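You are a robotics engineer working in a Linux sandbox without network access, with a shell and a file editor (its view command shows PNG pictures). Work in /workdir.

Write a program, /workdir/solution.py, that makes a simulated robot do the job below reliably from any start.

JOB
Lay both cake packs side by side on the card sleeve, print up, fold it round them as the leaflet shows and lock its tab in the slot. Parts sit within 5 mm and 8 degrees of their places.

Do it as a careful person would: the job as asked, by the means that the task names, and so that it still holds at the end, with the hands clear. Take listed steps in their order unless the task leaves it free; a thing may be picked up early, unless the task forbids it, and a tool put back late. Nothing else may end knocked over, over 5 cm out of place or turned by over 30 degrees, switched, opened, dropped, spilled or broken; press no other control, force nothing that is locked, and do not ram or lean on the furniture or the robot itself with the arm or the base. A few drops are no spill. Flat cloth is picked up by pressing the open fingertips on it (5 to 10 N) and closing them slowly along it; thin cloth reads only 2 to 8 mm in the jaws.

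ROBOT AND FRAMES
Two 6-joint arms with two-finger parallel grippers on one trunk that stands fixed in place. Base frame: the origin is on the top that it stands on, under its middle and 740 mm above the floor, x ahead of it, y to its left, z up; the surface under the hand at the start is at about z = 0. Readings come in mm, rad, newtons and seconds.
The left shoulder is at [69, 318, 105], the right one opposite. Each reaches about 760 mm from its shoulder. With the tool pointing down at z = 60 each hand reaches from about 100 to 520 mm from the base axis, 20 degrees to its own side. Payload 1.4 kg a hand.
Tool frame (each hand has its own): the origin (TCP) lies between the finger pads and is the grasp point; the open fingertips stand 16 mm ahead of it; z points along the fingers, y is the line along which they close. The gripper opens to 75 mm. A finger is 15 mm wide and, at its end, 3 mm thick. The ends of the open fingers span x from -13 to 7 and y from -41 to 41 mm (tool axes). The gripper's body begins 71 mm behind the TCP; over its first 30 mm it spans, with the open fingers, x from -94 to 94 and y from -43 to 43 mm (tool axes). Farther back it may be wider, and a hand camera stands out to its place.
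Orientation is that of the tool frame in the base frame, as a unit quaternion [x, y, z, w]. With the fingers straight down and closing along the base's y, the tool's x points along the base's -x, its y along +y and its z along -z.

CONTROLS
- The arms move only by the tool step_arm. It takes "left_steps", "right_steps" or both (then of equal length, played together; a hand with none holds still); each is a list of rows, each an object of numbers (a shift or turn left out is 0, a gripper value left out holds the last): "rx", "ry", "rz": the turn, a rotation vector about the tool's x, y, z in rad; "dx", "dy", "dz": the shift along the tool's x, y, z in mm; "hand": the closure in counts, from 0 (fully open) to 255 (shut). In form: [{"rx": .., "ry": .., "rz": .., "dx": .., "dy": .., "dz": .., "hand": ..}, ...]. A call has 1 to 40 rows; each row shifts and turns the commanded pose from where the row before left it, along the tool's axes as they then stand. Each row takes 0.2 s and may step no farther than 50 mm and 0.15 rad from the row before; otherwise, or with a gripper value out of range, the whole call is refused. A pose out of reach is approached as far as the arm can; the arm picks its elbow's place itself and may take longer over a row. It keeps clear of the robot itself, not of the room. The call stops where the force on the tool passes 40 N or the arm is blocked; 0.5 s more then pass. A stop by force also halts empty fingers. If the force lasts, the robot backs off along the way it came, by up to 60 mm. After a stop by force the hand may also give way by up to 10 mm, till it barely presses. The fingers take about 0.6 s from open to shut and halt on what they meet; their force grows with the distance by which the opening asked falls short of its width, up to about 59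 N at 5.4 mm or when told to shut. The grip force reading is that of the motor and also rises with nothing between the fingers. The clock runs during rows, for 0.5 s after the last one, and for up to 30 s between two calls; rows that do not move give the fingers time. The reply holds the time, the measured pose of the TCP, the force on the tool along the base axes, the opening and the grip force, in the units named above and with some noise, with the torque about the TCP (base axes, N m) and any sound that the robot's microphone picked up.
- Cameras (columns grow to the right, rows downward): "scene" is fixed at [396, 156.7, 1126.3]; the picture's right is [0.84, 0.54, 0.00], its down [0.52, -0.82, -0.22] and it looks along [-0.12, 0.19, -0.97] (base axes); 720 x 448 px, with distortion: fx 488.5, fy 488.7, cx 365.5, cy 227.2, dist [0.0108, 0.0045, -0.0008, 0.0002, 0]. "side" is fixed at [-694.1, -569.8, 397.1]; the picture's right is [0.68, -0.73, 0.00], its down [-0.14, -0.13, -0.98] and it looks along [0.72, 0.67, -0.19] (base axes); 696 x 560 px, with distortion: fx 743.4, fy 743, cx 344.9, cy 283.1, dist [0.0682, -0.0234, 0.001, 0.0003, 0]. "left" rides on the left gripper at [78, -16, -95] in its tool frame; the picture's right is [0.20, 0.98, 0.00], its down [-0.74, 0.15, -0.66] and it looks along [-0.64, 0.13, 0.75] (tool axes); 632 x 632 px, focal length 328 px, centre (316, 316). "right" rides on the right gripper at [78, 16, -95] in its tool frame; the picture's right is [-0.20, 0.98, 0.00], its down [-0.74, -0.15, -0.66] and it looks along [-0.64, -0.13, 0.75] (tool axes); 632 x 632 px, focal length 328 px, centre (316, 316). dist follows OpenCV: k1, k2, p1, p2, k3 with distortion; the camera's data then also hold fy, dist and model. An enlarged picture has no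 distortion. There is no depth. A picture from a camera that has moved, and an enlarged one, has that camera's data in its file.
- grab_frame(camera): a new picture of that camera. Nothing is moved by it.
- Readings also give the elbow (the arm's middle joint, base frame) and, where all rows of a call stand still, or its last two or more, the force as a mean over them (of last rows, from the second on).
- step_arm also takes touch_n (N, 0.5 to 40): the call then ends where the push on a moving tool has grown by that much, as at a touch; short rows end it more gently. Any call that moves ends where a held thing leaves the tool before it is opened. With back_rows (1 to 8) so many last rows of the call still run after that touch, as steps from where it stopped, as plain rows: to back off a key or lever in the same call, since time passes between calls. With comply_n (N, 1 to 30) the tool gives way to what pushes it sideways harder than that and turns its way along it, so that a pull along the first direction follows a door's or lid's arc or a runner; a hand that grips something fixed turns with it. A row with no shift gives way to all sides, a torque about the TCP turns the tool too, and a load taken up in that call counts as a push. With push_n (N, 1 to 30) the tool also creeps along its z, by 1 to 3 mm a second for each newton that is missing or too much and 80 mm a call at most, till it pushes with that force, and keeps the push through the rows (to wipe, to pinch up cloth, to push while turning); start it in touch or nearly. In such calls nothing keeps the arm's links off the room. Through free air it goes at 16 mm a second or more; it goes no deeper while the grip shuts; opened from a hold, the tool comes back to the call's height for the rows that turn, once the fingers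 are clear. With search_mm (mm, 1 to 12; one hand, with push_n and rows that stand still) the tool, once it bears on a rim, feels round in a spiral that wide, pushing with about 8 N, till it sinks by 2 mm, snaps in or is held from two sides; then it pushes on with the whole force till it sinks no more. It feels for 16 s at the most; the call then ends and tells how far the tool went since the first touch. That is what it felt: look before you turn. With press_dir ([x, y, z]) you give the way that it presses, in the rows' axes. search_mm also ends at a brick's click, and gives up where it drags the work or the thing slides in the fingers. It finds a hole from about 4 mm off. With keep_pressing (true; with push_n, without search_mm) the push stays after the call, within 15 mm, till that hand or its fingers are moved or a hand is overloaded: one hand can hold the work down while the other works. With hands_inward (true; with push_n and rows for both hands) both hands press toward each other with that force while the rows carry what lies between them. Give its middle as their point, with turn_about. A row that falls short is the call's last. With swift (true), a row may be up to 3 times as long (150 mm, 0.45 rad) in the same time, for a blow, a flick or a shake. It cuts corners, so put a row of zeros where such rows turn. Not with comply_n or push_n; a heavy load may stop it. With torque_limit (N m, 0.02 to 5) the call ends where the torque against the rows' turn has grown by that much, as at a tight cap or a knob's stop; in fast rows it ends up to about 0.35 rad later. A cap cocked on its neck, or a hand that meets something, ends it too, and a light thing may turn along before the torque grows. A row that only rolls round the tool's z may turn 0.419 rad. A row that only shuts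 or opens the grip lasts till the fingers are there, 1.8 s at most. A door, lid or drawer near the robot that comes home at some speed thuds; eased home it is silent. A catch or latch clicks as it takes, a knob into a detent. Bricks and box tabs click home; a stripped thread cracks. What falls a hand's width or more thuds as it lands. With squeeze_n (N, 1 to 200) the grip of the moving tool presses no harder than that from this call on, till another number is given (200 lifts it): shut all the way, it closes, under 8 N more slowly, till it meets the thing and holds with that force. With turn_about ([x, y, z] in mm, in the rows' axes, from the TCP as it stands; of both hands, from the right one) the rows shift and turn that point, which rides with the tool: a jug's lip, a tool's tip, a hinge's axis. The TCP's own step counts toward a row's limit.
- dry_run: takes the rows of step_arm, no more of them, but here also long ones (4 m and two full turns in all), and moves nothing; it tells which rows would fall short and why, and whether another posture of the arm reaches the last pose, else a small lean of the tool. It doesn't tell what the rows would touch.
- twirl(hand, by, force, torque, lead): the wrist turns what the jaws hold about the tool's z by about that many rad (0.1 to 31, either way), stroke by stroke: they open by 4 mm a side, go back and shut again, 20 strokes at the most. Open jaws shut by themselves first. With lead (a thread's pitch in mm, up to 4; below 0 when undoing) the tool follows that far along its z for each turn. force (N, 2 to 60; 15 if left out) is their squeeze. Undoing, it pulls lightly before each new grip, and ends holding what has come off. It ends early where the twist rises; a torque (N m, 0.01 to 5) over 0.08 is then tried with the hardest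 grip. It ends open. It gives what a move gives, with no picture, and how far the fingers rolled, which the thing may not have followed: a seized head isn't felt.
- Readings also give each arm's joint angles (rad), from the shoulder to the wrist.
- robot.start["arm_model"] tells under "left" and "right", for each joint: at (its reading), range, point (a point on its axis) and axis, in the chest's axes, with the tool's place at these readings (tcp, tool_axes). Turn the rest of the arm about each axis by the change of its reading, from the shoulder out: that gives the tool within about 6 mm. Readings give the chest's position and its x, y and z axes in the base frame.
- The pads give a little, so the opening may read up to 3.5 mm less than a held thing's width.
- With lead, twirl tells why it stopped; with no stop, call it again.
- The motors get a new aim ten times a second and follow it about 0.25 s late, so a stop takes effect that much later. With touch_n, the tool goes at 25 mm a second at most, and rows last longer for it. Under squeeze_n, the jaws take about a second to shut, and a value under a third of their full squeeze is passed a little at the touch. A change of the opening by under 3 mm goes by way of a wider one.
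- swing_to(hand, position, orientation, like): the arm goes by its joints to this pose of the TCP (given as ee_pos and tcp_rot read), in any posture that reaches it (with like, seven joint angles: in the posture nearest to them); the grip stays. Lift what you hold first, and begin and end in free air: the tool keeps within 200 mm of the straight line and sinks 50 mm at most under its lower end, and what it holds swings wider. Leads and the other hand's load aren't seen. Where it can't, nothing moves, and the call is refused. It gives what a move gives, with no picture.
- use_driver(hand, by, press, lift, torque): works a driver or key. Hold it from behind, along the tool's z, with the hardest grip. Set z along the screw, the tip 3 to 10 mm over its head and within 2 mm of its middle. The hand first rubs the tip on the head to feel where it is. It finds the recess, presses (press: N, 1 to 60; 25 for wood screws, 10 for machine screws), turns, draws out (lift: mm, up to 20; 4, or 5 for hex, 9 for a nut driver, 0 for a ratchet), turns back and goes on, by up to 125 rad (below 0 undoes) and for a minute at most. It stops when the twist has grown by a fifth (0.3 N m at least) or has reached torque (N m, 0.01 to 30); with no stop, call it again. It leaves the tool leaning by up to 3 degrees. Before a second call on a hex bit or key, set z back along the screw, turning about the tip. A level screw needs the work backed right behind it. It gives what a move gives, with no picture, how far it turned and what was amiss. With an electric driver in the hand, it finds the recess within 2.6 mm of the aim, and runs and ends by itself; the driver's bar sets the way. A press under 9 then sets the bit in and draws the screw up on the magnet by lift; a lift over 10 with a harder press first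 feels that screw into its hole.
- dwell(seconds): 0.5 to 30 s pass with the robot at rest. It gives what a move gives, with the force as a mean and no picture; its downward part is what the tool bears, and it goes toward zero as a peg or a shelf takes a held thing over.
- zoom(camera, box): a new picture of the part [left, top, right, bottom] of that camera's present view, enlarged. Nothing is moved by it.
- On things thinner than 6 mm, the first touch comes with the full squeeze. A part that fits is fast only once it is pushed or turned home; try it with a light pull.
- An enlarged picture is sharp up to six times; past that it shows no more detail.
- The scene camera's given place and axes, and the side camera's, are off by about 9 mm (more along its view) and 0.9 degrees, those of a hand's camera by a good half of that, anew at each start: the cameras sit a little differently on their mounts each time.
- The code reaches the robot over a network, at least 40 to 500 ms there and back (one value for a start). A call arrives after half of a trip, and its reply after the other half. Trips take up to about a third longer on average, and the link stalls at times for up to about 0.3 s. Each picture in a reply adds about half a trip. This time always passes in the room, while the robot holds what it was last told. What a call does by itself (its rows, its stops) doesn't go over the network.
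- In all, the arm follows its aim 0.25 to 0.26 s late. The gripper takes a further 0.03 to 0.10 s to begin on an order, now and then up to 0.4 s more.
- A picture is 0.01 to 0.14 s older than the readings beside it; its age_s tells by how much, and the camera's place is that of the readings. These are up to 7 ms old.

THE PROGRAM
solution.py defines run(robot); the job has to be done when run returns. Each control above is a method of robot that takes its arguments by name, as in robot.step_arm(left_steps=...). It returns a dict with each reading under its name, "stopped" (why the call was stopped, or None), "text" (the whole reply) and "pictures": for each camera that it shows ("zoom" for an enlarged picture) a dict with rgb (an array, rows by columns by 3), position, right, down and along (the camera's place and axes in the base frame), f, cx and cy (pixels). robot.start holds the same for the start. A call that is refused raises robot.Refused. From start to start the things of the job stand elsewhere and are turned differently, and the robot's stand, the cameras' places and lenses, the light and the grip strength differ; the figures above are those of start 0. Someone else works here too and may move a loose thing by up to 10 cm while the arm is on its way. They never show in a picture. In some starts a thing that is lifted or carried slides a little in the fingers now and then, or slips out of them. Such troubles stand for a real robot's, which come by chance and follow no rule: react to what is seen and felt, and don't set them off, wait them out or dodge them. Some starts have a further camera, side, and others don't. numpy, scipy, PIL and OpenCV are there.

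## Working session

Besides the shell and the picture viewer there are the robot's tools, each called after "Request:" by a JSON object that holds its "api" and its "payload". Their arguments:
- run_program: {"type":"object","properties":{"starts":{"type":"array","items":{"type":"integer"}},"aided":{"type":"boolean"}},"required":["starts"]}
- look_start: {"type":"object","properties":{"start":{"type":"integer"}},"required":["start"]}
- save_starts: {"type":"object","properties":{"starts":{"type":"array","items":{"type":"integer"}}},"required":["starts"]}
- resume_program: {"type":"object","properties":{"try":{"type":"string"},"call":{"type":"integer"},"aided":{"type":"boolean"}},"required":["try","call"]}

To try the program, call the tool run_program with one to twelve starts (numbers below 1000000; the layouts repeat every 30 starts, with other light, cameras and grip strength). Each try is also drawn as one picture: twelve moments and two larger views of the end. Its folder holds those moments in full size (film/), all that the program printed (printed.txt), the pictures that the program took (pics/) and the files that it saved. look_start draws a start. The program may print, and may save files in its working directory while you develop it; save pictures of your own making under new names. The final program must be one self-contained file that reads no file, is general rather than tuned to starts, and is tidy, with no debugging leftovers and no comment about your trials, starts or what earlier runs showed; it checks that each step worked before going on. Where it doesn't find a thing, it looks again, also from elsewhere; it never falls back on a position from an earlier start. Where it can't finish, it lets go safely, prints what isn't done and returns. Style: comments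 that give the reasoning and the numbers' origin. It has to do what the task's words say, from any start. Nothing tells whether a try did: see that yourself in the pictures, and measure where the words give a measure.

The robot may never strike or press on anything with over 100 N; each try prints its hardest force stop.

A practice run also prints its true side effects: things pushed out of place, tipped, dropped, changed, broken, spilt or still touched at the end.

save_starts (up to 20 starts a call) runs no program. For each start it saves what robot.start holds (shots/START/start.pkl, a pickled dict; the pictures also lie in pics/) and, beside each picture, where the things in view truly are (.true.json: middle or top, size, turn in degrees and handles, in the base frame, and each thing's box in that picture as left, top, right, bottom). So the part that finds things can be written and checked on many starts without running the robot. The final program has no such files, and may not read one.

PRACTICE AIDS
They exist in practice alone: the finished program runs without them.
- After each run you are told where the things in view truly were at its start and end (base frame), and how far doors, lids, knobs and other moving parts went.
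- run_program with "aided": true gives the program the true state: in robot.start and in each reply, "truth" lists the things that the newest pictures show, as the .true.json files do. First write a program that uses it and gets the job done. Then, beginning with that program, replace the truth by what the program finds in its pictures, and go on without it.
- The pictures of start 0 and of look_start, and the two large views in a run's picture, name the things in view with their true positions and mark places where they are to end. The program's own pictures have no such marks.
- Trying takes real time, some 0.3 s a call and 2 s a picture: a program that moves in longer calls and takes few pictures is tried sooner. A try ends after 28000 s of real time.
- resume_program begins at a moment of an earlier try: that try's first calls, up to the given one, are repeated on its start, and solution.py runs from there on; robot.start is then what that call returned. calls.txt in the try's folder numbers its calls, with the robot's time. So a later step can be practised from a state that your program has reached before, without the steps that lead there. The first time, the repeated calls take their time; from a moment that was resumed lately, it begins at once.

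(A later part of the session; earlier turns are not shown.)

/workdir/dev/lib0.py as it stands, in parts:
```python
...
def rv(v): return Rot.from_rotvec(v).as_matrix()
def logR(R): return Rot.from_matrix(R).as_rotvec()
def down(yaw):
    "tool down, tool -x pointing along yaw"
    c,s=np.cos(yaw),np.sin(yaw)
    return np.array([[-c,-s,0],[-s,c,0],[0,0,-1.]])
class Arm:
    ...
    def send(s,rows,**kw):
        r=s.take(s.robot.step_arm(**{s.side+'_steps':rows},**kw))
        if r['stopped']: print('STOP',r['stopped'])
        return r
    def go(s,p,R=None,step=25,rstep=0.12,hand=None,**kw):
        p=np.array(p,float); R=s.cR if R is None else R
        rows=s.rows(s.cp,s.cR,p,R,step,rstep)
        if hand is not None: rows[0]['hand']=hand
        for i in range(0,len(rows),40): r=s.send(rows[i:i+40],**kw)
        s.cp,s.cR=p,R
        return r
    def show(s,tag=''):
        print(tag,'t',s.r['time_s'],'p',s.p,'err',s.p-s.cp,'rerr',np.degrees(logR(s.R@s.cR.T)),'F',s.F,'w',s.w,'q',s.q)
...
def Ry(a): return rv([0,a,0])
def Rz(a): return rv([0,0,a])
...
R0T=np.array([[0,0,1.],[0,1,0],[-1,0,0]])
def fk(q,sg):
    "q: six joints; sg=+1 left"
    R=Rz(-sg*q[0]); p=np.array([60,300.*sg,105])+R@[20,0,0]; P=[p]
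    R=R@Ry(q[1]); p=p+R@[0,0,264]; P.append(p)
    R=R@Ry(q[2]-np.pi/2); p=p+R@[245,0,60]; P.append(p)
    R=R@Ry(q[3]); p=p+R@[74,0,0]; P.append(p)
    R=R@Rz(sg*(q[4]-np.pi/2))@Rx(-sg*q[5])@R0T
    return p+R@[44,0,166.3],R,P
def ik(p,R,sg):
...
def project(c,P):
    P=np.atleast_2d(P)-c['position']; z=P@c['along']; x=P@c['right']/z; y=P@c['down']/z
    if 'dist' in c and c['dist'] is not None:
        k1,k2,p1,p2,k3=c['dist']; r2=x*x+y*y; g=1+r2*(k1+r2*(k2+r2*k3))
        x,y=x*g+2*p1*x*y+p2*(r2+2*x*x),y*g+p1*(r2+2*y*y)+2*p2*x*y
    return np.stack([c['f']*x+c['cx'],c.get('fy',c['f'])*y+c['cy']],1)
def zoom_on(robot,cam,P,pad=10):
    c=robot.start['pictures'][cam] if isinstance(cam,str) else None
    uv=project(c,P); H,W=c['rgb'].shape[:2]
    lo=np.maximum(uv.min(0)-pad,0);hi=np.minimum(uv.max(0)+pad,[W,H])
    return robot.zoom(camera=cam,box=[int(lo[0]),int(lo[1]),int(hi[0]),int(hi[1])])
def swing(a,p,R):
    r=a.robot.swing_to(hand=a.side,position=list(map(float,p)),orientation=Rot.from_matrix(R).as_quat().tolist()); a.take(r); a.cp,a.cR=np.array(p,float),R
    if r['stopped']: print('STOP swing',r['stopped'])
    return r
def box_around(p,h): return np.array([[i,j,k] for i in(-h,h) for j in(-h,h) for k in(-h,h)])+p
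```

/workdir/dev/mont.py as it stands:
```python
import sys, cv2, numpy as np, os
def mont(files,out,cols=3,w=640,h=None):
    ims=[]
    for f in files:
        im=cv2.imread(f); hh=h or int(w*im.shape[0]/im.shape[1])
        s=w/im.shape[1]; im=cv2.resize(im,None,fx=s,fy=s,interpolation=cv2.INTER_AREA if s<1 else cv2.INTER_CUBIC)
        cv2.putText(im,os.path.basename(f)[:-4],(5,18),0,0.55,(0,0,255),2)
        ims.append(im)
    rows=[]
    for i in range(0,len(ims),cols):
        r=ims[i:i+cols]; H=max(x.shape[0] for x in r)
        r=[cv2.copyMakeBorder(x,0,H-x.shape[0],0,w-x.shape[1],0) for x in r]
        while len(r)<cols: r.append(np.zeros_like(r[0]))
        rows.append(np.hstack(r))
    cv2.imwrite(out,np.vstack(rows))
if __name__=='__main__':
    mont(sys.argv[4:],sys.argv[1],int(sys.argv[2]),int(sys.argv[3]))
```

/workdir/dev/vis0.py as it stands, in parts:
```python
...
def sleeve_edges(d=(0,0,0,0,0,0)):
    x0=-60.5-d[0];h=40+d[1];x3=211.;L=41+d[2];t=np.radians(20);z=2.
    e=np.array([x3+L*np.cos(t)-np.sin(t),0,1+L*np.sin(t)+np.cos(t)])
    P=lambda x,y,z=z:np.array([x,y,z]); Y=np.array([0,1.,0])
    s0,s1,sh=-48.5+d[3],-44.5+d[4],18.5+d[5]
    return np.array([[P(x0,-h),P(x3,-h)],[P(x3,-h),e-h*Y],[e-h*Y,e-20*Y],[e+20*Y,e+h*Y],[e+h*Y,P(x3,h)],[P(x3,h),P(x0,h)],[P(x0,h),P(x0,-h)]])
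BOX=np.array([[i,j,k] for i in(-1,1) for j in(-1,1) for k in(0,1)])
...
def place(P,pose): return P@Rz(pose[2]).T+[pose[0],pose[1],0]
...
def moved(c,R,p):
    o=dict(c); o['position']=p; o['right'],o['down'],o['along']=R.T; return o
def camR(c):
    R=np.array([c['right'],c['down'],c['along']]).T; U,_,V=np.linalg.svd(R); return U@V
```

```bash
cd /workdir; cat > dev/cal2.py <<'E'
exec(open('dev/lib0.py').read());exec(open('dev/vis0.py').read())
import sys
run=sys.argv[1]
log,objs,res=pickle.load(open(f'dev/cal_{run}.pkl','rb'))
M=np.array([np.r_[l['R'].T@(l['pic']['position']-l['p']),logR(l['R'].T@camR(l['pic']))] for l in log]);print(M.mean(0).round(4).tolist(),M.std(0)*[1,1,1,57,57,57])
mp,mR=M.mean(0)[:3],rv(M.mean(0)[3:])
Q=[]
for l in log:
    Rt=camR(l['pic'])@mR.T; pt=l['pic']['position']-Rt@mp; Q.append(ik(pt,Rt,1))
Q=np.array(Q); print('q std',1000*(Q-np.array([np.delete(l['q'],2) for l in log])).std(0))
good=[i for i in range(len(log)) if np.abs(res[i][0][:3]).max()<50]
def axes(q):
    p,R,P=fk(q,1); y=Rz(-q[0])@[0,1,0]; ph=q[1]+q[2]+q[3]-np.pi/2
    return p,R,[np.array([60,300,0.])]+P+[P[3]],[np.array([0,0,-1.]),y,y,y,Rz(-q[0])@Ry(ph)@[0,0,1],-R[:,2]]
def grav(q):
    p,R,P,A=axes(q)
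    ms=[(1.47,(P[1]+P[2])/2,1),(0.98,(P[2]+P[3])/2,2),(0.47,(P[3]+P[4])/2,3),(0.4,P[4],4),(0.65,P[4]+R[:,2]*60,5)]
    return np.array([sum(m*9.81e-3*(np.cross(c-P[j],[0,0,-1])@A[j]) for m,c,k in ms if k>=j) for j in range(6)])
G=np.array([grav(q) for q in Q])
def build(x,i,mode):
    dq=x[:6].copy()
    if 'g' in mode: dq+=x[24:30]*G[i]
    if 's' in mode: dq+=x[30:36]*(Q[i]-Q.mean(0))
    if 'r' in mode: dq+=x[42+6*i:48+6*i]
    p,R,_=fk(Q[i]+dq,1)
    if 'b' in mode: p=rv(x[39:42])@(p-[60,300,0])+[60,300,0]+x[36:39];R=rv(x[39:42])@R
    return moved(log[i]['pic'],R@rv(x[9:12])@mR,p+R@(mp+x[6:9]))
def resid(x,mode,per=False):
    out=[]
    for i in good:
        c=build(x,i,mode);o_=[]
        for oi,ids,o,_ in res[i][1]:
            if not len(o): continue
            pose=objs[oi][1]+x[12+3*oi:15+3*oi]
            segs=place(sleeve_edges((0,x[21],x[22],0,0,0)),pose) if ids is None else place((BOX*(np.array([60,25,40.])+x[23]))[ids],pose)
            k=o[:,0].astype(int);P=segs[k,0]+o[:,1:2]*(segs[k,1]-segs[k,0])
            o_.append(((project(c,P)-o[:,2:4])*o[:,4:6]).sum(1))
        out.append(np.concatenate(o_))
    if per: return out
    sig=np.r_[[.1]*6,[10]*3,[.02]*3,[.3,.3,.005]*3,[1,2,1],[.03]*6,[.05]*6,[5]*3,[.02]*3,[.01]*(len(x)-42)]
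    return np.r_[np.concatenate(out)/2,x/sig]
np.set_printoptions(precision=2)
for mode in sys.argv[2:]:
    n=42+(6*len(log) if 'r' in mode else 0)
    s=least_squares(resid,np.zeros(n),args=(mode,),loss='soft_l1',x_scale='jac',max_nfev=25);x=s.x
    per=resid(x,mode,True)
    print('MODE',mode,'cost',s.cost,'dq',np.degrees(x[:6]),'mount',x[6:9],np.degrees(x[9:12]),'obj',x[12:21],'shape',x[21:24],'\n grav deg/Nm',np.degrees(x[24:30]),'scale%',100*x[30:36],'base',x[36:39],np.degrees(x[39:42]))
    print(np.array([np.median(np.abs(r)) for r in per]))
    if 'r' in mode:
        r=np.degrees(x[42:].reshape(-1,6));print(r.std(0))
        for i in good: print(i,r[i],'G',G[i],'dq',Q[i]-Q[i-1])
E
time python3 dev/cal2.py 006_start29 0 g gs gsb gr
```

```text
[77.6526, -16.6097, -95.0461, -0.599, -0.4878, 1.3041] [0.8  0.65 0.35 0.07 0.06 0.05]
q std [2.16 2.3  3.22 1.96 1.07 2.28]
MODE 0 cost 1923.7377864643313 dq [-0.46  0.22  1.19  3.42 -4.83 -1.3 ] mount [-3.38  3.7  -1.2 ] [ 0.01  1.19 -0.46] obj [-18.92  -5.96  -0.   -14.46  -5.41  -0.02 -14.31  -9.4   -0.  ] shape [ 0.56 16.66  0.04] 
 grav deg/Nm [0. 0. 0. 0. 0. 0.] scale% [0. 0. 0. 0. 0. 0.] base [0. 0. 0.] [0. 0. 0.]
[0.92 0.73 0.36 1.27 0.66 0.95 1.41 1.34 0.83 0.84 2.15 0.77 1.   3.18 1.03 2.2  2.08 0.49 1.15 1.4  1.95 2.37 1.11 2.27 0.89 0.88 1.44 1.16 0.71]
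MODE g cost 1035.876455527215 dq [-2.   -0.03  2.43  5.01 -4.74 -1.34] mount [-1.51  4.13  8.63] [-0.13  0.43 -0.05] obj [-21.97  -3.74   0.02 -23.38  -0.08   0.   -21.41  -0.18   0.01] shape [ 0.02  2.45 -0.47] 
 grav deg/Nm [ 0.    0.03 -0.47  1.68  1.81  0.  ] scale% [0. 0. 0. 0. 0. 0.] base [0. 0. 0.] [0. 0. 0.]
[1.26 0.37 0.83 1.51 0.66 0.95 0.55 0.22 0.66 0.76 0.48 0.84 0.51 0.59 0.35 0.43 1.57 0.79 0.67 0.37 0.82 0.84 0.58 0.58 0.79 0.25 0.82 0.94 0.62]
MODE gs cost 957.8697159017075 dq [-1.93  0.62  1.55  4.33 -4.78 -1.39] mount [-1.54  4.09  5.43] [-0.13  0.49 -0.05] obj [-21.31  -3.33   0.02 -21.89  -0.11  -0.   -20.45  -0.1    0.01] shape [ 0.15  3.56 -0.49] 
 grav deg/Nm [ 0.   -0.06 -0.2   1.64  0.6   0.  ] scale% [-0.7   1.73  0.49  1.53  0.11  0.01] base [0. 0. 0.] [0. 0. 0.]
[1.28 0.47 0.56 1.52 0.36 0.85 0.37 0.26 0.27 0.7  0.75 0.54 0.37 0.81 0.48 0.44 0.82 0.75 0.91 0.36 0.62 0.79 0.49 0.31 0.56 0.29 0.92 0.62 0.27]
MODE gsb cost 726.8419148269676 dq [-1.38  2.1   1.67  3.87 -4.74 -1.4 ] mount [-2.35  4.27  6.05] [-0.13  0.48 -0.05] obj [-0.19 -0.3   0.01  0.54  0.14 -0.01 -0.13  0.08  0.01] shape [-0.17  1.71 -0.72] 
 grav deg/Nm [ 0.   -0.27 -0.08  1.75  0.14  0.  ] scale% [-0.71  4.18 -0.27  1.35 -0.63  0.03] base [22.51  4.63  1.15] [ 0.15 -0.38  0.05]
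[1.32 0.64 0.68 1.29 0.33 1.   0.52 0.21 0.25 0.66 0.88 0.65 0.51 0.61 0.42 0.44 0.9  0.69 1.14 0.35 0.86 0.64 0.51 0.3  0.5  0.24 1.08 0.66 0.3 ]
MODE gr cost 497.845672894847 dq [-0.05  0.76  0.07  0.32 -1.18 -0.36] mount [-2.35  3.49 -2.71] [ 1.28  0.6  -0.81] obj [-5.56 -2.12  0.   -4.08 -0.24 -0.   -3.03 -0.64  0.01] shape [-1.03 -4.   -0.45] 
 grav deg/Nm [ 0.    0.04  0.01 -0.08 -4.83 -0.  ] scale% [-0. -0. -0. -0. -0.  0.] base [ 0. -0. -0.] [-0.  0. -0.]
[0.53 0.43 0.33 0.5  0.14 0.45 0.26 0.26 0.36 0.55 0.32 0.21 0.74 0.27 1.16 0.15 0.23 0.24 0.35 0.3  0.68 0.45 0.49 0.44 0.19 0.17 0.25 0.49 0.17]
[1.05 1.33 0.83 0.77 1.04 1.21]
0 [ 0.13  1.02  0.35  0.48 -2.28  0.06] G [ 0.    6.96  5.13  0.19 -0.1  -0.  ] dq [-0.28  0.08 -0.17 -0.34  0.41 -1.42]
1 [ 0.04  0.27  0.63  1.17 -0.08 -0.11] G [ 0.   10.39  5.06  0.27 -0.03  0.  ] dq [ 0.18  0.47 -0.85  0.32 -0.2   1.6 ]
2 [ 0.94  1.39  2.84 -0.22 -3.31  0.13] G [ 0.   -0.2   4.99  0.26  0.1   0.  ] dq [-0.46 -1.36  1.31  0.05 -0.36  1.21]
3 [ 0.14  0.02  0.32  0.74 -0.17  0.3 ] G [ 0.   10.58  5.02  0.13  0.08  0.  ] dq [ 0.34  1.39 -1.25 -0.04  0.07 -0.9 ]
4 [-0.42  1.19 -0.18  0.76 -1.96 -0.31] G [ 0.    6.4   4.57 -0.32  0.06  0.  ] dq [ 0.11 -0.5   0.87 -0.02  0.05 -0.5 ]
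6 [ 0.36  0.09  0.47  1.01 -1.    0.45] G [0.   9.42 5.24 0.28 0.1  0.  ] dq [ 0.61  0.07 -0.04 -0.23  0.2  -0.33]
7 [ 0.44  1.82  0.68 -0.02 -1.46 -0.1 ] G [ 0.    4.69  5.65  0.68 -0.02  0.  ] dq [-0.07 -0.64  0.74 -0.43  0.33 -1.12]
8 [ 0.38  3.09  1.21  0.1  -1.84 -0.24] G [0.   0.89 4.98 0.07 0.05 0.  ] dq [ 0.35 -0.4   0.19  0.69 -0.19  1.28]
9 [-1.68  2.14 -0.16  1.36 -1.98 -2.04] G [ 0.    5.57  4.74 -0.16 -0.07 -0.  ] dq [ 0.21  0.61 -0.27 -0.17  0.3  -0.29]
10 [-0.64  3.97 -0.64 -1.59 -0.62 -0.39] G [ 0.    1.94  5.09  0.12  0.1  -0.  ] dq [-0.1  -0.48  0.27 -0.   -0.43 -2.08]
11 [-3.95  2.75  1.06 -0.18 -2.63 -4.25] G [ 0.    1.93  4.96 -0.   -0.13 -0.  ] dq [ 0.45  0.02  0.1  -0.01  0.61  2.32]
12 [ 1.32  1.08  0.04 -0.09 -0.97  1.43] G [0.   4.48 5.47 0.49 0.13 0.  ] dq [-0.83  0.25 -0.36 -0.29 -0.73 -2.85]
13 [ 0.39  0.73  0.26  2.14 -3.14 -0.44] G [ 0.    7.41  5.12  0.18  0.06 -0.  ] dq [-0.33  0.4  -0.48  0.34  0.22  3.37]
14 [ 1.36 -0.2   0.21  1.19 -1.52  1.78] G [0.   8.75 5.06 0.08 0.21 0.  ] dq [-0.29  0.18 -0.05 -0.06 -0.42 -1.15]
15 [ 0.69  0.34 -1.22  1.3  -0.49  1.3 ] G [0.   8.7  4.98 0.06 0.07 0.  ] dq [ 0.79  0.   -0.16  0.18  0.41 -2.27]
16 [ 0.65  2.11  1.49 -0.   -4.21 -0.33] G [ 0.    1.47  4.81 -0.15  0.07  0.  ] dq [-0.33 -0.87  1.08 -0.05 -0.02  3.62]
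17 [ 1.47  0.39  0.29  0.3  -2.21  2.09] G [0.   5.93 5.14 0.17 0.18 0.  ] dq [-0.41  0.5  -0.58 -0.17 -0.3  -2.8 ]
18 [-0.85  3.14 -0.1   1.15 -2.32 -1.15] G [ 0.    3.7   4.83 -0.12 -0.03  0.  ] dq [ 0.85 -0.23  0.34  0.12  0.57  2.18]
19 [0.09 0.06 0.19 0.56 0.01 0.16] G [ 0.   11.22  5.07  0.19  0.08 -0.  ] dq [-0.06  0.96 -1.24  0.05 -0.28 -1.34]
20 [ 0.52  0.51  0.37  0.16 -0.93  0.27] G [ 0.    7.63  5.25  0.28  0.18 -0.  ] dq [-0.29 -0.54  0.77 -0.31 -0.3   0.39]
21 [-1.13  4.88 -2.21 -0.64 -2.54 -1.2 ] G [ 0.    4.26  4.78 -0.15  0.12  0.  ] dq [ 0.24 -0.35  0.45  0.24  0.19 -1.05]
22 [ 0.7   2.88  0.34 -0.23 -2.22  0.27] G [ 0.    4.13  5.63  0.91  0.01 -0.  ] dq [-0.49 -0.12  0.31 -1.07  0.29  2.41]
23 [ 0.04  0.62  0.    1.07 -3.08  0.31] G [0.   7.33 5.09 0.12 0.03 0.  ] dq [ 0.11  0.45 -0.8   1.03 -0.05 -2.83]
24 [ 1.36  0.64  0.2   0.54 -2.57  1.82] G [0.   5.83 5.11 0.21 0.12 0.  ] dq [-0.15 -0.18  0.05  0.07 -0.26 -0.39]
25 [ 1.06  3.13  0.13 -0.94 -0.85  1.62] G [ 0.    1.88  5.04  0.07  0.1  -0.  ] dq [ 0.83 -0.47  0.69 -0.11  0.06  0.66]
26 [ 0.47  2.41  0.42  0.18 -2.06 -0.21] G [ 0.    3.1   5.01  0.04  0.06 -0.  ] dq [-0.4   0.16 -0.15  0.01  0.1   1.57]
27 [-0.29  0.64  0.79  0.86 -1.96  0.3 ] G [ 0.    7.73  4.97  0.03 -0.17  0.  ] dq [ 0.19  0.56 -0.74  0.18  0.63 -0.9 ]
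28 [-0.15 -0.07  0.48  1.17 -1.52 -0.37] G [ 0.   10.46  5.15  0.2   0.04 -0.  ] dq [-0.25  0.35 -0.32 -0.15 -0.57  1.12]
29 [-0.54  1.72 -0.4   0.89 -1.81 -0.61] G [ 0.    5.65  4.51 -0.37  0.05  0.  ] dq [ 0.35 -0.55  0.83  0.15 -0.02 -0.88]
real	1m29.333s
user	1m41.471s
sys	0m0.351s
```

```bash
cd /workdir; cat > dev/cal3.py <<'E'
exec(open('dev/lib0.py').read());exec(open('dev/vis0.py').read())
import sys
run=sys.argv[1]
log,objs,res=pickle.load(open(f'dev/cal_{run}.pkl','rb'))
good=[i for i in range(len(log)) if np.abs(res[i][0][:3]).max()<50]
def camof(i,x):
    l=log[i];c0=l['pic'];return rv(x[3:])@camR(c0),l['p']+x[:3]+rv(x[3:])@(c0['position']-l['p'])
def r1(i,x,y):
    c=moved(log[i]['pic'],*camof(i,x));o_=[]
    for oi,ids,o,_ in res[i][1]:
        if not len(o): continue
        pose=objs[oi][1]+y[3*oi:3+3*oi]
        segs=place(sleeve_edges((0,y[9],y[10],0,0,0)),pose) if ids is None else place((BOX*(np.array([60,25,40.])+y[11:14]))[ids],pose)
        k=o[:,0].astype(int);P=segs[k,0]+o[:,1:2]*(segs[k,1]-segs[k,0])
        o_.append(((project(c,P)-o[:,2:4])*o[:,4:6]).sum(1)+(y[14] if ids is None else y[15]))
    return np.concatenate(o_)
X=np.array([r[0] for r in res]);y=np.zeros(16);sy=np.r_[[.3,.3,.005]*3,.01,3,1,1,1,1,1]
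for it in range(6):
    Hs=np.diag(1/sy**2);gs=y/sy**2;keep={}
    for i in good:
        z=np.r_[X[i],y];r=r1(i,X[i],y);J=np.array([(r1(i,(z+e)[:6],(z+e)[6:])-r)/1e-5 for e in np.eye(22)*1e-5]).T
        w=1/(1+(r/0.5)**2);H=J.T@(w[:,None]*J);g=J.T@(w*r);H[:6,:6]+=np.diag([1e-3]*3+[10]*3)
        A=np.linalg.inv(H[:6,:6]);Hs+=H[6:,6:]-H[6:,:6]@A@H[:6,6:];gs+=g[6:]-H[6:,:6]@A@g[:6];keep[i]=(A,H,g,r)
    dy=-np.linalg.solve(Hs,gs);y+=dy
    for i in good: A,H,g,r=keep[i];X[i]-=A@(g[:6]+H[:6,6:]@dy)
np.set_printoptions(precision=2)
print(y[:9],y[9:]);print(np.array([np.median(np.abs(keep[i][3])) for i in good]))
out=[]
for i in good:
    l=log[i];q=np.delete(l['q'],2);Ra=Rz(-q[0]);A=keep[i][0];sd=np.sqrt(np.diag(A))
    out.append(dict(q=q,p=l['p'],R=l['R'],cp=camof(i,X[i])[1],cR=camof(i,X[i])[0],x=X[i],H=keep[i][1][:6,:6],pic={k:v for k,v in l['pic'].items() if k!='rgb'}))
    print(i,q,'dp',X[i][:3].round(1),'armdr',np.degrees(Ra.T@X[i][3:]).round(1),'sd',sd[:3].max().round(1),np.degrees(sd[3:]).max().round(1),'cam in tool',l['R'].T@(l['pic']['position']-l['p']),'fk',fk(q,1)[0]-l['p'])
pickle.dump(out,open(f'dev/poses_{run}.pkl','wb'))
E
time python3 dev/cal3.py 006_start29
```

```text
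[-0.05 -0.04  0.    0.1   0.03 -0.01 -0.05  0.    0.  ] [-0.   -0.33 -0.1  -0.1  -0.49 -0.62 -0.94]
[0.22 0.13 0.11 0.14 0.09 0.24 0.13 0.12 0.12 0.11 0.13 0.13 0.2  0.19 0.58 0.1  0.11 0.11 0.13 0.16 0.22 0.13 0.17 0.16 0.12 0.09 0.16 0.25 0.12]
0 [-0.35  0.22  1.71  1.07  1.84 -1.63] dp [  8.1  -7.3 -20.1] armdr [-3.7  6.4 -0.2] sd 0.8 0.4 cam in tool [ 76.69 -15.84 -95.67] fk [-0.24  0.32 -0.25]
1 [-0.17  0.69  0.86  1.39  1.65 -0.02] dp [ -1.2   3.3 -12.9] armdr [-4.2  5.9 -0.6] sd 1.2 0.6 cam in tool [ 77.35 -16.93 -95.31] fk [ 0.15  0.59 -0.16]
2 [-0.64 -0.67  2.17  1.45  1.29  1.18] dp [  6.2 -15.7  -7.4] armdr [-5.2  5.1 -0.8] sd 0.4 0.1 cam in tool [ 78.86 -16.92 -94.9 ] fk [ 0.13 -0.23 -0.13]
3 [-0.29  0.72  0.92  1.41  1.36  0.29] dp [ 1.   0.3 -7.4] armdr [-4.7  5.3 -0. ] sd 1.0 0.6 cam in tool [ 77.49 -17.41 -94.72] fk [-0.1   0.24 -0.27]
4 [-0.18  0.22  1.78  1.39  1.41 -0.21] dp [ 4.9 -2.6 -1.9] armdr [-5.   5.   1.5] sd 0.2 0.1 cam in tool [ 77.16 -16.97 -95.19] fk [ 0.45 -0.09 -0.08]
6 [-0.42  0.52  1.23  1.18  1.31  0.81] dp [ 5.6 -1.3 -7.1] armdr [-6.1  9.3 -0.7] sd 1.0 0.6 cam in tool [ 78.53 -16.82 -94.91] fk [-0.35 -0.46 -0.8 ]
7 [-0.49 -0.12  1.97  0.75  1.64 -0.31] dp [  7.4  -4.8 -18.5] armdr [-3.6  5.8 -2.1] sd 1.0 0.5 cam in tool [ 77.39 -17.02 -94.84] fk [0.04 0.46 0.08]
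8 [-0.15 -0.51  2.15  1.45  1.45  0.96] dp [-1.1 -5.3 -5.2] armdr [-5.2  5.  -0.1] sd 0.4 0.1 cam in tool [ 78.4 -17.3 -94.7] fk [-0.2   0.26 -0.24]
9 [0.07 0.1  1.89 1.27 1.75 0.68] dp [-2.6  4.5 -3.7] armdr [-5.4  5.4  1.1] sd 0.3 0.1 cam in tool [ 77.65 -17.36 -95.48] fk [ 0.12 -0.2  -0.39]
10 [-0.04 -0.39  2.16  1.28  1.32 -1.4 ] dp [27.  -6.  -2.8] armdr [ 2.2 10.6  0.1] sd 3.1 1.9 cam in tool [ 76.73 -15.77 -95.03] fk [-0.39  0.12 -0.11]
11 [ 0.41 -0.37  2.25  1.26  1.92  0.93] dp [-4.4 11.2 -8. ] armdr [-5.4  5.7  0.3] sd 0.3 0.1 cam in tool [ 77.79 -17.13 -95.34] fk [ 0.24  0.13 -0.11]
12 [-0.42 -0.12  1.9   0.97  1.19 -1.93] dp [ 11.9 -13.4 -12.9] armdr [-3.1  4.6 -1. ] sd 1.2 0.5 cam in tool [ 76.86 -15.15 -94.69] fk [-0.04 -0.08  0.17]
13 [-0.74  0.28  1.42  1.31  1.41  1.45] dp [  7.1 -16.   -7.6] armdr [-4.8  5.8 -0.4] sd 0.9 0.4 cam in tool [ 78.74 -16.19 -95.35] fk [-0.24 -0.04  0.3 ]
14 [-1.03  0.46  1.36  1.25  0.98  0.3 ] dp [ 13.8 -12.1  -1. ] armdr [-5.2  5.1 -0.2] sd 4.2 1.1 cam in tool [ 78.7  -17.31 -94.55] fk [ 0.01 -0.12  0.02]
15 [-0.24  0.46  1.22  1.43  1.39 -1.97] dp [  8.6 -14.2  -6.8] armdr [0.1 4.4 0.8] sd 0.8 0.4 cam in tool [ 76.94 -15.14 -95.12] fk [ 0.21  0.32 -0.14]
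16 [-0.58 -0.41  2.29  1.38  1.37  1.65] dp [  8.4 -18.6  -2.1] armdr [-4.3  5.   1. ] sd 1.2 0.7 cam in tool [ 78.84 -15.82 -94.88] fk [-0.1   0.12  0.1 ]
17 [-0.99  0.09  1.7   1.22  1.07 -1.15] dp [ 20.2 -14.6  -5.2] armdr [-4.2  5.1 -0.3] sd 1.0 0.2 cam in tool [ 77.11 -16.85 -94.65] fk [-0.1   0.15  0.18]
18 [-0.14 -0.14  2.04  1.33  1.64  1.03] dp [-2.  -3.5 -3.7] armdr [-5.5  5.1  0.9] sd 0.3 0.1 cam in tool [ 78.39 -16.68 -95.61] fk [0.03 0.13 0.16]
19 [-0.2   0.82  0.8   1.38  1.36 -0.3 ] dp [ 1.2 -0.8 -9.5] armdr [-3.5  4.7 -0.4] sd 1.1 0.8 cam in tool [ 76.9  -17.02 -95.06] fk [-0.4   0.49 -0.04]
20 [-0.49  0.29  1.56  1.07  1.07  0.09] dp [ 6.4 -6.5 -6.5] armdr [-4.3  4.7 -0.9] sd 1.8 1.0 cam in tool [ 77.96 -17.47 -94.62] fk [-0.15 -0.05  0.14]
21 [-0.25 -0.07  2.01  1.31  1.26 -0.96] dp [ 21.6   2.6 -10. ] armdr [-6.5  4.9 -0.5] sd 1.5 0.6 cam in tool [ 76.8  -16.39 -94.83] fk [-0.23  0.08 -0.28]
22 [-0.74 -0.18  2.31  0.24  1.54  1.44] dp [  8.4 -12.  -24.6] armdr [-3.6  5.6 -3.4] sd 2.0 1.1 cam in tool [ 78.7  -16.47 -95.12] fk [-0.06 -0.07 -0.37]
23 [-0.63  0.27  1.51  1.27  1.49 -1.39] dp [ 11.7 -10.8 -12.9] armdr [-4.3  5.5 -0.1] sd 0.3 0.1 cam in tool [ 77.1  -16.24 -94.99] fk [ 0.14  0.17 -0.41]
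24 [-0.78  0.09  1.56  1.34  1.24 -1.78] dp [ 17.9 -15.4 -10.4] armdr [-4.1  5.1 -0.4] sd 0.4 0.1 cam in tool [ 76.44 -15.93 -94.48] fk [ 0.11  0.01 -0.64]
25 [ 0.05 -0.39  2.25  1.23  1.3  -1.11] dp [  5.   -5.6 -10.8] armdr [-4.5  4.1  0.1] sd 1.2 0.6 cam in tool [ 76.66 -15.88 -95.07] fk [-0.53 -0.04 -0.18]
26 [-0.35 -0.23  2.1   1.24  1.4   0.45] dp [ 3.7 -7.1 -4.2] armdr [-5.1  5.2 -0.2] sd 0.3 0.1 cam in tool [ 78.2  -17.34 -95.01] fk [0.08 0.29 0.01]
27 [-0.16  0.33  1.36  1.42  2.03 -0.45] dp [  3.2   4.3 -13.2] armdr [-5.   6.1  0.6] sd 1.8 0.5 cam in tool [ 77.21 -16.55 -95.9 ] fk [-0.    0.04  0.21]
28 [-0.42  0.69  1.04  1.26  1.45  0.68] dp [-1.5 -4.2 -8. ] armdr [-5.   5.7 -0.6] sd 0.4 0.3 cam in tool [ 78.42 -17.34 -94.98] fk [ 0.19 -0.56 -0.39]
29 [-0.07  0.13  1.87  1.41  1.44 -0.21] dp [ 4.1 -1.3 -1.6] armdr [-5.   4.9  1.6] sd 0.7 0.4 cam in tool [ 76.77 -16.91 -95.61] fk [0.36 0.06 0.21]
real	0m2.943s
user	0m2.164s
sys	0m0.223s
```

```bash
cd /workdir; cat > dev/cal4.py <<'E'
exec(open('dev/lib0.py').read());exec(open('dev/vis0.py').read())
import sys
run=sys.argv[1]
D=pickle.load(open(f'dev/poses_{run}.pkl','rb'))
mR=Rot.from_rotvec(np.mean([logR(d['R'].T@camR(d['pic'])) for d in D],0)).as_matrix();mp=np.array([78,-16,-95.])
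A=np.vstack([np.hstack([d['R'],np.eye(3)]) for d in D]);b=np.concatenate([d['pic']['position']-d['p'] for d in D]);s=np.linalg.lstsq(A,b,rcond=None)[0];print('mount',s,(A@s-b).std(),logR(mR).round(4).tolist())
Q=np.array([ik(d['p'],camR(d['pic'])@mR.T,1) for d in D])
def axes(q):
    p,R,P=fk(q,1); y=Rz(-q[0])@[0,1,0]; ph=q[1]+q[2]+q[3]-np.pi/2
    return p,R,[np.array([60,300,0.])]+P+[P[3]],[np.array([0,0,-1.]),y,y,y,Rz(-q[0])@Ry(ph)@[0,0,1],-R[:,2]]
def grav(q):
    p,R,P,A=axes(q)
    ms=[(1.47,(P[1]+P[2])/2,1),(0.98,(P[2]+P[3])/2,2),(0.47,(P[3]+P[4])/2,3),(0.4,P[4],4),(0.65,P[4]+R[:,2]*60,5)]
    return np.array([sum(m*9.81e-3*(np.cross(c-P[j],[0,0,-1])@A[j]) for m,c,k in ms if k>=j) for j in range(6)])
G=np.array([grav(q) for q in Q]);S=np.sign(np.diff(Q,axis=0,prepend=Q[:1]))
L=[np.linalg.cholesky(np.linalg.inv(np.linalg.inv(d['H'])+np.diag([.3**2]*3+[.001**2]*3))).T for d in D]
def pred(x,i,mode):
    dq=x[:6].copy()
    if 'g' in mode: dq+=x[12:18]*(G[i]-G.mean(0))
    if 's' in mode: dq+=x[18:24]*(Q[i]-Q.mean(0))
    if 'k' in mode: dq+=x[30:36]*S[i]
    if 'h' in mode: dq+=x[36:42]*np.tanh(G[i]/0.1)*[0,0,0,1,1,0]
    p,R,_=fk(Q[i]+dq,1)
    if 'b' in mode: p=p+x[24:27]
    if 'B' in mode: p=rv(x[27:30])@(p-[60,300,0])+[60,300,0];R=rv(x[27:30])@R
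    return p,R
def err(x,i,mode):
    d=D[i];p,R=pred(x,i,mode);cR=R@rv(x[9:12])@mR;cp=p+R@(mp+x[6:9])
    dr=cR@camR(d['pic']).T
    return np.r_[cp-d['p']-dr@(d['pic']['position']-d['p']),logR(dr)]-d['x']
sig=np.r_[[.1]*6,[6]*3,[.015]*3,[.03]*6,[.05]*6,[30]*3,[.02]*3,[.02]*12]
for mode in sys.argv[2:]:
    s=least_squares(lambda x:np.r_[np.concatenate([L[i]@err(x,i,mode) for i in range(len(D))]),x/sig],np.zeros(42),loss='cauchy',f_scale=2,x_scale=sig);x=s.x
    print('MODE',mode,'cost %.0f'%s.cost,'dq',np.degrees(x[:6]),'mount',x[6:9],np.degrees(x[9:12]),'base',x[24:27],np.degrees(x[27:30]))
    for k,n,a in(('g','grav',np.degrees(x[12:18])),('s','scale',100*x[18:24]),('k','backl',np.degrees(x[30:36])),('h','sign',np.degrees(x[36:42]))):
        if k in mode: print('    ',n,a)
    print('    ',np.array([np.linalg.norm(L[i]@err(x,i,mode)) for i in range(len(D))]).round(0))
for i in range(len(D)):
    e=err(x,i,mode);print(i,e[:3].round(1),np.degrees(e[3:]).round(1),'true-read',(pred(x,i,mode)[0]-D[i]['p']).round(1),D[i]['p'])
E
time python3 dev/cal4.py 006_start29 0 b bg bgB bgs bgk bgh bg
```

```text
mount [ 77.83 -16.11 -94.83   0.66  -0.92   0.41] 0.17711990615913056 [-0.5989, -0.4879, 1.3042]
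MODE 0 cost 677 dq [-0.58  4.13 -4.64  5.41 -4.71 -0.57] mount [-6.33  3.66  9.39] [ 0.12  0.69 -0.1 ] base [0. 0. 0.] [0. 0. 0.]
     [ 8. 33. 44. 32. 21. 18. 29. 27. 22. 75. 40. 19. 29. 36. 40. 39. 25. 13. 42.  4. 63. 48. 10. 15. 50. 16. 18. 28. 24.]
MODE b cost 275 dq [-1.31 -0.11 -0.66  6.15 -4.59 -1.43] mount [-2.37  5.51  2.94] [ 0.29  0.41 -0.16] base [ 23.46   3.14 -11.07] [0. 0. 0.]
     [ 9.  9.  4.  6.  6.  8.  2.  3.  6. 42.  3.  4.  7.  8. 16.  3.  7.  6.  6.  5. 44.  2.  5.  3.  8.  5.  6.  5.  6.]
MODE bg cost 234 dq [-1.37 -0.24 -0.56  6.18 -4.67 -1.44] mount [-2.39  4.89  6.65] [ 0.12  0.51 -0.14] base [23.45  4.3  -7.08] [0. 0. 0.]
     grav [ 0.    0.05 -0.4   1.43  0.81  0.  ]
     [ 8.  4.  5.  6.  3.  6.  4.  3.  3. 42.  4.  3.  5.  6. 16.  5.  7.  3.  3.  2. 45.  1.  4.  2.  6.  3.  3.  3.  2.]
MODE bgB cost 231 dq [-1.37  0.01 -0.49  6.14 -4.61 -1.5 ] mount [-2.54  4.79  7.5 ] [ 0.11  0.55 -0.13] base [24.01  4.16 -6.21] [ 0.02 -0.29  0.05]
     grav [-0.    0.06 -0.41  1.53  1.38  0.  ]
     [ 8.  3.  5.  5.  3.  7.  4.  3.  3. 42.  5.  3.  4.  6. 16.  6.  6.  3.  3.  2. 45.  2.  4.  2.  5.  3.  3.  3.  2.]
MODE bgs cost 226 dq [-1.37 -0.3   0.64  5.   -4.69 -1.45] mount [-2.52  4.95  6.34] [ 0.14  0.53 -0.14] base [23.35  4.31 -2.53] [0. 0. 0.]
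     grav [-0.   -0.11 -0.1   1.51  0.21  0.  ]
     scale [-0.18  1.89 -0.36  0.83 -0.31 -0.06]
     [ 7.  4.  5.  6.  2.  7.  4.  2.  2. 41.  4.  4.  4.  5. 16.  6.  7.  3.  3.  2. 45.  2.  4.  2.  6.  3.  4.  2.  2.]
MODE bgk cost 216 dq [-1.43 -0.19 -0.53  6.09 -4.64 -1.49] mount [-2.38  4.86  6.03] [ 0.14  0.49 -0.14] base [23.28  3.85 -7.31] [-0.  0. -0.]
     grav [-0.    0.05 -0.4   1.3   0.98  0.  ]
     backl [-0.1   0.05  0.04  0.01  0.01 -0.04]
     [ 8.  3.  5.  3.  2.  7.  4.  4.  2. 43.  3.  3.  5.  7. 14.  4.  7.  3.  3.  1. 45.  1.  2.  2.  6.  2.  3.  4.  3.]
MODE bgh cost 221 dq [-1.45 -0.35  0.75  4.9  -4.83 -1.55] mount [-2.5   4.78  6.39] [ 0.08  0.5  -0.13] base [24.08  4.25 -2.12] [ 0. -0. -0.]
     grav [-0.    0.06 -0.23  0.57 -0.9  -0.  ]
     sign [0.   0.   0.   0.3  0.28 0.  ]
     [ 4.  5.  6.  5.  2.  7.  2.  2.  2. 43.  4.  2.  3.  4. 16.  8.  5.  3.  5.  2. 44.  1.  4.  1.  7.  4.  4.  3.  1.]
MODE bg cost 234 dq [-1.37 -0.24 -0.56  6.18 -4.67 -1.44] mount [-2.39  4.89  6.65] [ 0.12  0.51 -0.14] base [23.45  4.3  -7.08] [0. 0. 0.]
     grav [ 0.    0.05 -0.4   1.43  0.81  0.  ]
     [ 8.  4.  5.  6.  3.  6.  4.  3.  3. 42.  4.  3.  5.  6. 16.  5.  7.  3.  3.  2. 45.  1.  4.  2.  6.  3.  3.  3.  2.]
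0 [ 0.7  2.4 -0.1] [-0.2 -0.7 -0.1] true-read [  4.3  -7.6 -12.6] [370.9 506.1 114.2]
1 [0.8 0.  0.8] [-0.5  0.3 -0.1] true-read [-1.1 -2.8 -4.7] [487.9 388.3 132.1]
2 [ 0.3 -2.   0.1] [ 0.3 -0.1  0.2] true-read [ 10.  -16.9   1.5] [210.5 305.8 168.6]
3 [-0.4 -1.   1.1] [-0.3  0.4 -0.2] true-read [ 2.4 -4.3  2.3] [479.4 375.9 109.4]
4 [ 0.7 -0.2 -0.3] [-0.   0.2 -0.1] true-read [ 7.2 -6.3  6.6] [284.6 324.   93.2]
5 [-4.7 -3.5 -0.5] [ 2.7 -2.9 -0.1] true-read [ 3.5 -6.7  1.3] [475.3 406.3 121.6]
6 [-0.5  0.1  1.6] [-0.3  0.5  0.1] true-read [  4.5 -11.8 -11.3] [339.  475.7 130.9]
7 [-1.  -0.5  0.7] [ 0.  -0.1  0.1] true-read [ 2.4 -8.7  3.3] [194.1 262.6 142.1]
8 [-0.3 -0.4  0.3] [ 0.   0.2 -0.1] true-read [ 1.2 -2.4  3.2] [290.5 286.8  87. ]
9 [-21.1  -2.1  -7.5] [-6.1 -5.9 -0.2] true-read [ 1.  -6.4 -3.2] [247.2 307.4 113.7]
10 [-0.1  0.8  0.8] [-0.  -0.1  0.1] true-read [-2.8  4.1 -1.4] [206.  263.2  90.7]
11 [ 0.1  0.7 -0.6] [-0.6  0.2 -0.1] true-read [  5.2 -10.6  -9.3] [387.1 420.2 155.8]
12 [-1.2 -0.4  0.2] [ 0.2 -0.7  0.1] true-read [  9.5 -14.1   1.1] [379.4 498.9 157.9]
13 [ 1.1  1.2 -1. ] [0.3 0.2 0.1] true-read [ 15.4 -11.3   7.5] [332.8 557.9 131.3]
14 [-2.2  5.3 -6.1] [-4.3 -0.4 -0.6] true-read [ 2.2 -6.1 -5.9] [459.  409.5 133.5]
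15 [-0.4  1.3  1.3] [-0.5 -1.1  0. ] true-read [ 13.1 -13.7   5.7] [221.7 315.6 103.4]
16 [ 1.3  1.3 -1.1] [0.2 0.1 0.1] true-read [ 16.4 -16.9   0.3] [267.5 535.1 132.4]
17 [-0.5 -0.9  0.4] [ 0.1  0.1 -0.1] true-read [ 3.4 -7.9  3.9] [252.8 302.3 103.6]
18 [ 1.5  1.9 -0. ] [-1.2  0.9 -0.1] true-read [ 0.7 -2.4 -1.1] [508.7 368.4  89.7]
19 [0.8 1.1 0.9] [-0.4  0.4  0.1] true-read [ 6.1 -7.8  3.6] [409.7 393.8 126.3]
20 [-12.2 -11.1   4.9] [2.  0.4 1.2] true-read [ 6.4 -9.   3.2] [257.8 333.   96.5]
21 [ 1.1  0.  -0.5] [0.  0.6 0.4] true-read [ 10.4 -14.2 -16.1] [368.3 517.2 109.7]
22 [ 0.9 -0.9 -0.2] [ 0.1 -0.  -0. ] true-read [  8.  -14.   -5.9] [331.  533.8 124.9]
23 [-0.1 -0.1 -0.1] [ 0.2 -0.   0.1] true-read [ 11.4 -16.7  -5.1] [310.4 529.3 169.4]
24 [0.2 0.2 2.1] [ 0.3  0.8 -0.1] true-read [ 0.9 -4.4 -1. ] [224.3 285.1  90.9]
25 [-0.4 -0.2  0.1] [0.  0.  0.2] true-read [  6.2 -10.7   4.6] [244.8 317.6 111.2]
26 [-0.4 -0.4  0.3] [ 0.1  0.2 -0.1] true-read [ 1.5 -3.5 -6.6] [363.9 441.6 166.7]
27 [1.  0.3 0.1] [0.  0.1 0.1] true-read [ 2.9 -7.3  0.6] [481.8 436.   93.5]
28 [ 0.6 -0.2 -0.4] [0.  0.2 0. ] true-read [ 6.5 -5.   6.9] [254.9 299.8  98.3]
real	1m20.511s
user	1m32.589s
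sys	0m0.150s
```

```bash
cd /workdir; cat > dev/e3.py <<'E'
def run(robot):
    a=Arm(robot,'left'); log=[]
    def snap(tag,r):
        r0=a.r; pic=list(r['pictures'].values())[0]
        log.append(dict(tag=tag,pic=pic,p=a.p,R=a.R,q=a.q,w=a.w,truth=r.get('truth')))
    a.go(a.cp+[0,0,40])
    az=np.radians(20); B=np.array([60,300,0.]); u=np.array([np.cos(az),np.sin(az),0])
    Rh=Rz(az)@R0T
    swing(a,B+u*430+[0,0,280],Rh)
    for roll,hand in ((0,0),(np.pi/2,0),(-np.pi/2,0),(0,255),(np.pi/2,255),(-2.0,255)):
        R=Rh@Rz(roll)
        a.go(B+u*430+[0,0,340]+R@[44,0,0],R,hand=hand); a.send([{}]*3); a.show()
        snap('grip',zoom_on(robot,'scene',box_around(a.p-a.R@[20,0,35],42),0))
    swing(a,[330,380,150],down(0.3))
    for h in (0,128,255):
        a.send([{'hand':h}]+[{}]*4); a.show()
        snap('tip',robot.zoom(camera='left',box=[170,170,450,450]))
    pickle.dump(log,open('log.pkl','wb'))
E
cat dev/lib0.py dev/e3.py > solution.py
```

```text
(no output)
```

Request:
{"api": "run_program", "payload": {"starts": [29]}}

```text
start 29: the program ran to its end; ended at 46 s after 27 calls; force stops 0; side effects: none; picture: runs/007_start29/film.png
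truly, at the start (base frame, mm): card sleeve middle [228.0, 286.0, 1.0], turned -135.0 degrees; cake pack middle [390.0, 533.0, 20.0], turned 119.0 degrees; cake pack middle [517.0, 381.0, 20.0], turned 135.0 degrees; twin pack leaflet middle [391.0, 76.0, 133.0], turned -137.0 degrees; card sleeve side wall middle [170.0, 228.0, 1.0], turned to -0.0 degrees (shut 90.0, open 0.0)
truly, at the end (base frame, mm): card sleeve middle [228.0, 286.0, 1.0], turned -135.0 degrees; cake pack middle [390.0, 533.0, 20.0], turned 119.0 degrees; cake pack middle [517.0, 381.0, 20.0], turned 135.0 degrees; card sleeve side wall middle [170.0, 228.0, 1.0], turned to -0.0 degrees (shut 90.0, open 0.0); twin pack leaflet middle [391.0, 76.0, 133.0], turned -137.0 degrees; card sleeve top panel middle [117.0, 174.0, 1.0], turned to -0.0 degrees (shut 90.0, open 0.0); card sleeve tab wall middle [65.0, 122.0, 8.0], turned to 20.0 degrees (shut 90.0, open 0.0)
truly, parts that move: card sleeve side wall turns from 90 (shut) to 0 (open) degrees: -0 at the start, -0 to -0 on the way, -0 at the end; card sleeve top panel turns from 90 (shut) to 0 (open) degrees: -0 at the start, -0 to -0 on the way, -0 at the end; card sleeve tab wall turns from 90 (shut) to 0 (open) degrees: 20 at the start, 20 to 20 on the way, 20 at the end
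 t 5.5 p [464.7 447.3 292.6] err [ 0.63  0.23 -3.4 ] rerr [0.02 0.33 0.12] F [ 0.3  0.8 -0.4] w 74.9 q [-0.35 -0.31  0.    2.2  -0.31  1.57 -0.  ]
 t 11.2 p [448.7 488.4 340.1] err [-0.32 -0.02  0.1 ] rerr [-0.2   0.14  0.1 ] F [0.2 0.4 0.9] w 74.9 q [-0.35 -0.32  0.    2.19 -0.3   1.57 -1.57]
 t 19.6 p [478.4 405.8 341. ] err [-0.72  0.08  1.  ] rerr [-0.   -0.   -0.08] F [-0.5  0.1  0.7] w 74.9 q [-0.35 -0.32  0.    2.19 -0.3   1.57  1.57]
 t 25.4 p [463.6 446.3 296.1] err [-0.47 -0.77  0.1 ] rerr [-0.16 -0.03 -0.3 ] F [ 0.2  0.2 -0.4] w 0.0 q [-0.35 -0.32  0.    2.19 -0.3   1.56  0.  ]
 t 31.1 p [449.2 488.3 340.6] err [ 0.18 -0.12  0.6 ] rerr [-0.29  0.01  0.1 ] F [ 0.6 -0.5  0.7] w 0.0 q [-0.35 -0.31  0.    2.19 -0.3   1.58 -1.57]
 t 35.1 p [453.5 474.  345.3] err [-24.25  64.53 -13.01] rerr [-120.38  -43.8    -0.45] F [-0.9  0.8 -0.3] w 0.0 q [-0.31 -0.31  0.    2.25 -0.38  1.61 -2.05]
 t 39.9 p [329.4 380.7 150.4] err [-0.6  0.7  0.4] rerr [ 0.08  0.24 -0.05] F [-0.2  0.7 -0.6] w 74.9 q [-0.29  0.21  0.    1.49  1.44  1.57  0.01]
 t 42.5 p [329.9 380.4 150.4] err [-0.1  0.4  0.4] rerr [0.1  0.13 0.06] F [0.4 0.  0.4] w 37.8 q [-0.29  0.21  0.    1.49  1.44  1.57  0.01]
 t 45.0 p [329.7 380.5 150.4] err [-0.3  0.5  0.4] rerr [0.1  0.13 0.06] F [-0.4  0.3  0.5] w 0.0 q [-0.29  0.21  0.    1.49  1.44  1.57  0.01]
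```

```bash
cd /workdir; python3 dev/mont.py view/a.jpg 3 660 runs/007_start29/pics/*zoom.png; cat runs/007_start29/pics/*zoom.json
```

```text
{"position": [239.9, 398.0, 1087.0], "right": [-0.7071, 0.7071, 0.0048], "down": [0.7067, 0.7069, -0.0309], "along": [-0.0253, -0.0184, -0.9995], "f": 2508.4, "cx": 743.4, "cy": -391.1, "age_s": 0.043}{"position": [239.9, 398.0, 1087.0], "right": [-0.7071, 0.7071, 0.0048], "down": [0.7067, 0.7069, -0.0309], "along": [-0.0253, -0.0184, -0.9995], "f": 2375.9, "cx": 663.9, "cy": -409.9, "age_s": 0.048}{"position": [239.9, 398.0, 1087.0], "right": [-0.7071, 0.7071, 0.0048], "down": [0.7067, 0.7069, -0.0309], "along": [-0.0253, -0.0184, -0.9995], "f": 2440.4, "cx": 814.2, "cy": -360.3, "age_s": 0.029}{"position": [239.9, 398.0, 1087.0], "right": [-0.7071, 0.7071, 0.0048], "down": [0.7067, 0.7069, -0.0309], "along": [-0.0253, -0.0184, -0.9995], "f": 2508.4, "cx": 743.4, "cy": -391.1, "age_s": 0.023}{"position": [239.9, 398.0, 1087.0], "right": [-0.7071, 0.7071, 0.0048], "down": [0.7067, 0.7069, -0.0309], "along": [-0.0253, -0.0184, -0.9995], "f": 2375.9, "cx": 668.1, "cy": -409.9, "age_s": 0.048}{"position": [239.9, 398.0, 1087.0], "right": [-0.7071, 0.7071, 0.0048], "down": [0.7067, 0.7069, -0.0309], "along": [-0.0253, -0.0184, -0.9995], "f": 2398.2, "cx": 702.8, "cy": -394.0, "age_s": 0.028}{"position": [261.0, 341.0, 245.8], "right": [-0.4811, 0.8767, 0.0052], "down": [0.6649, 0.361, 0.654], "along": [0.5714, 0.318, -0.7566], "f": 740.1, "cx": 329.5, "cy": 329.5, "age_s": 0.031}{"position": [261.3, 340.8, 245.8], "right": [-0.4824, 0.876, 0.0019], "down": [0.6628, 0.3635, 0.6547], "along": [0.5728, 0.317, -0.7559], "f": 740.1, "cx": 329.5, "cy": 329.5, "age_s": 0.043}{"position": [261.2, 340.9, 245.8], "right": [-0.4825, 0.8759, 0.0022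], "down": [0.663, 0.3636, 0.6544], "along": [0.5723, 0.3172, -0.7562], "f": 740.1, "cx": 329.5, "cy": 329.5, "age_s": 0.024}
```

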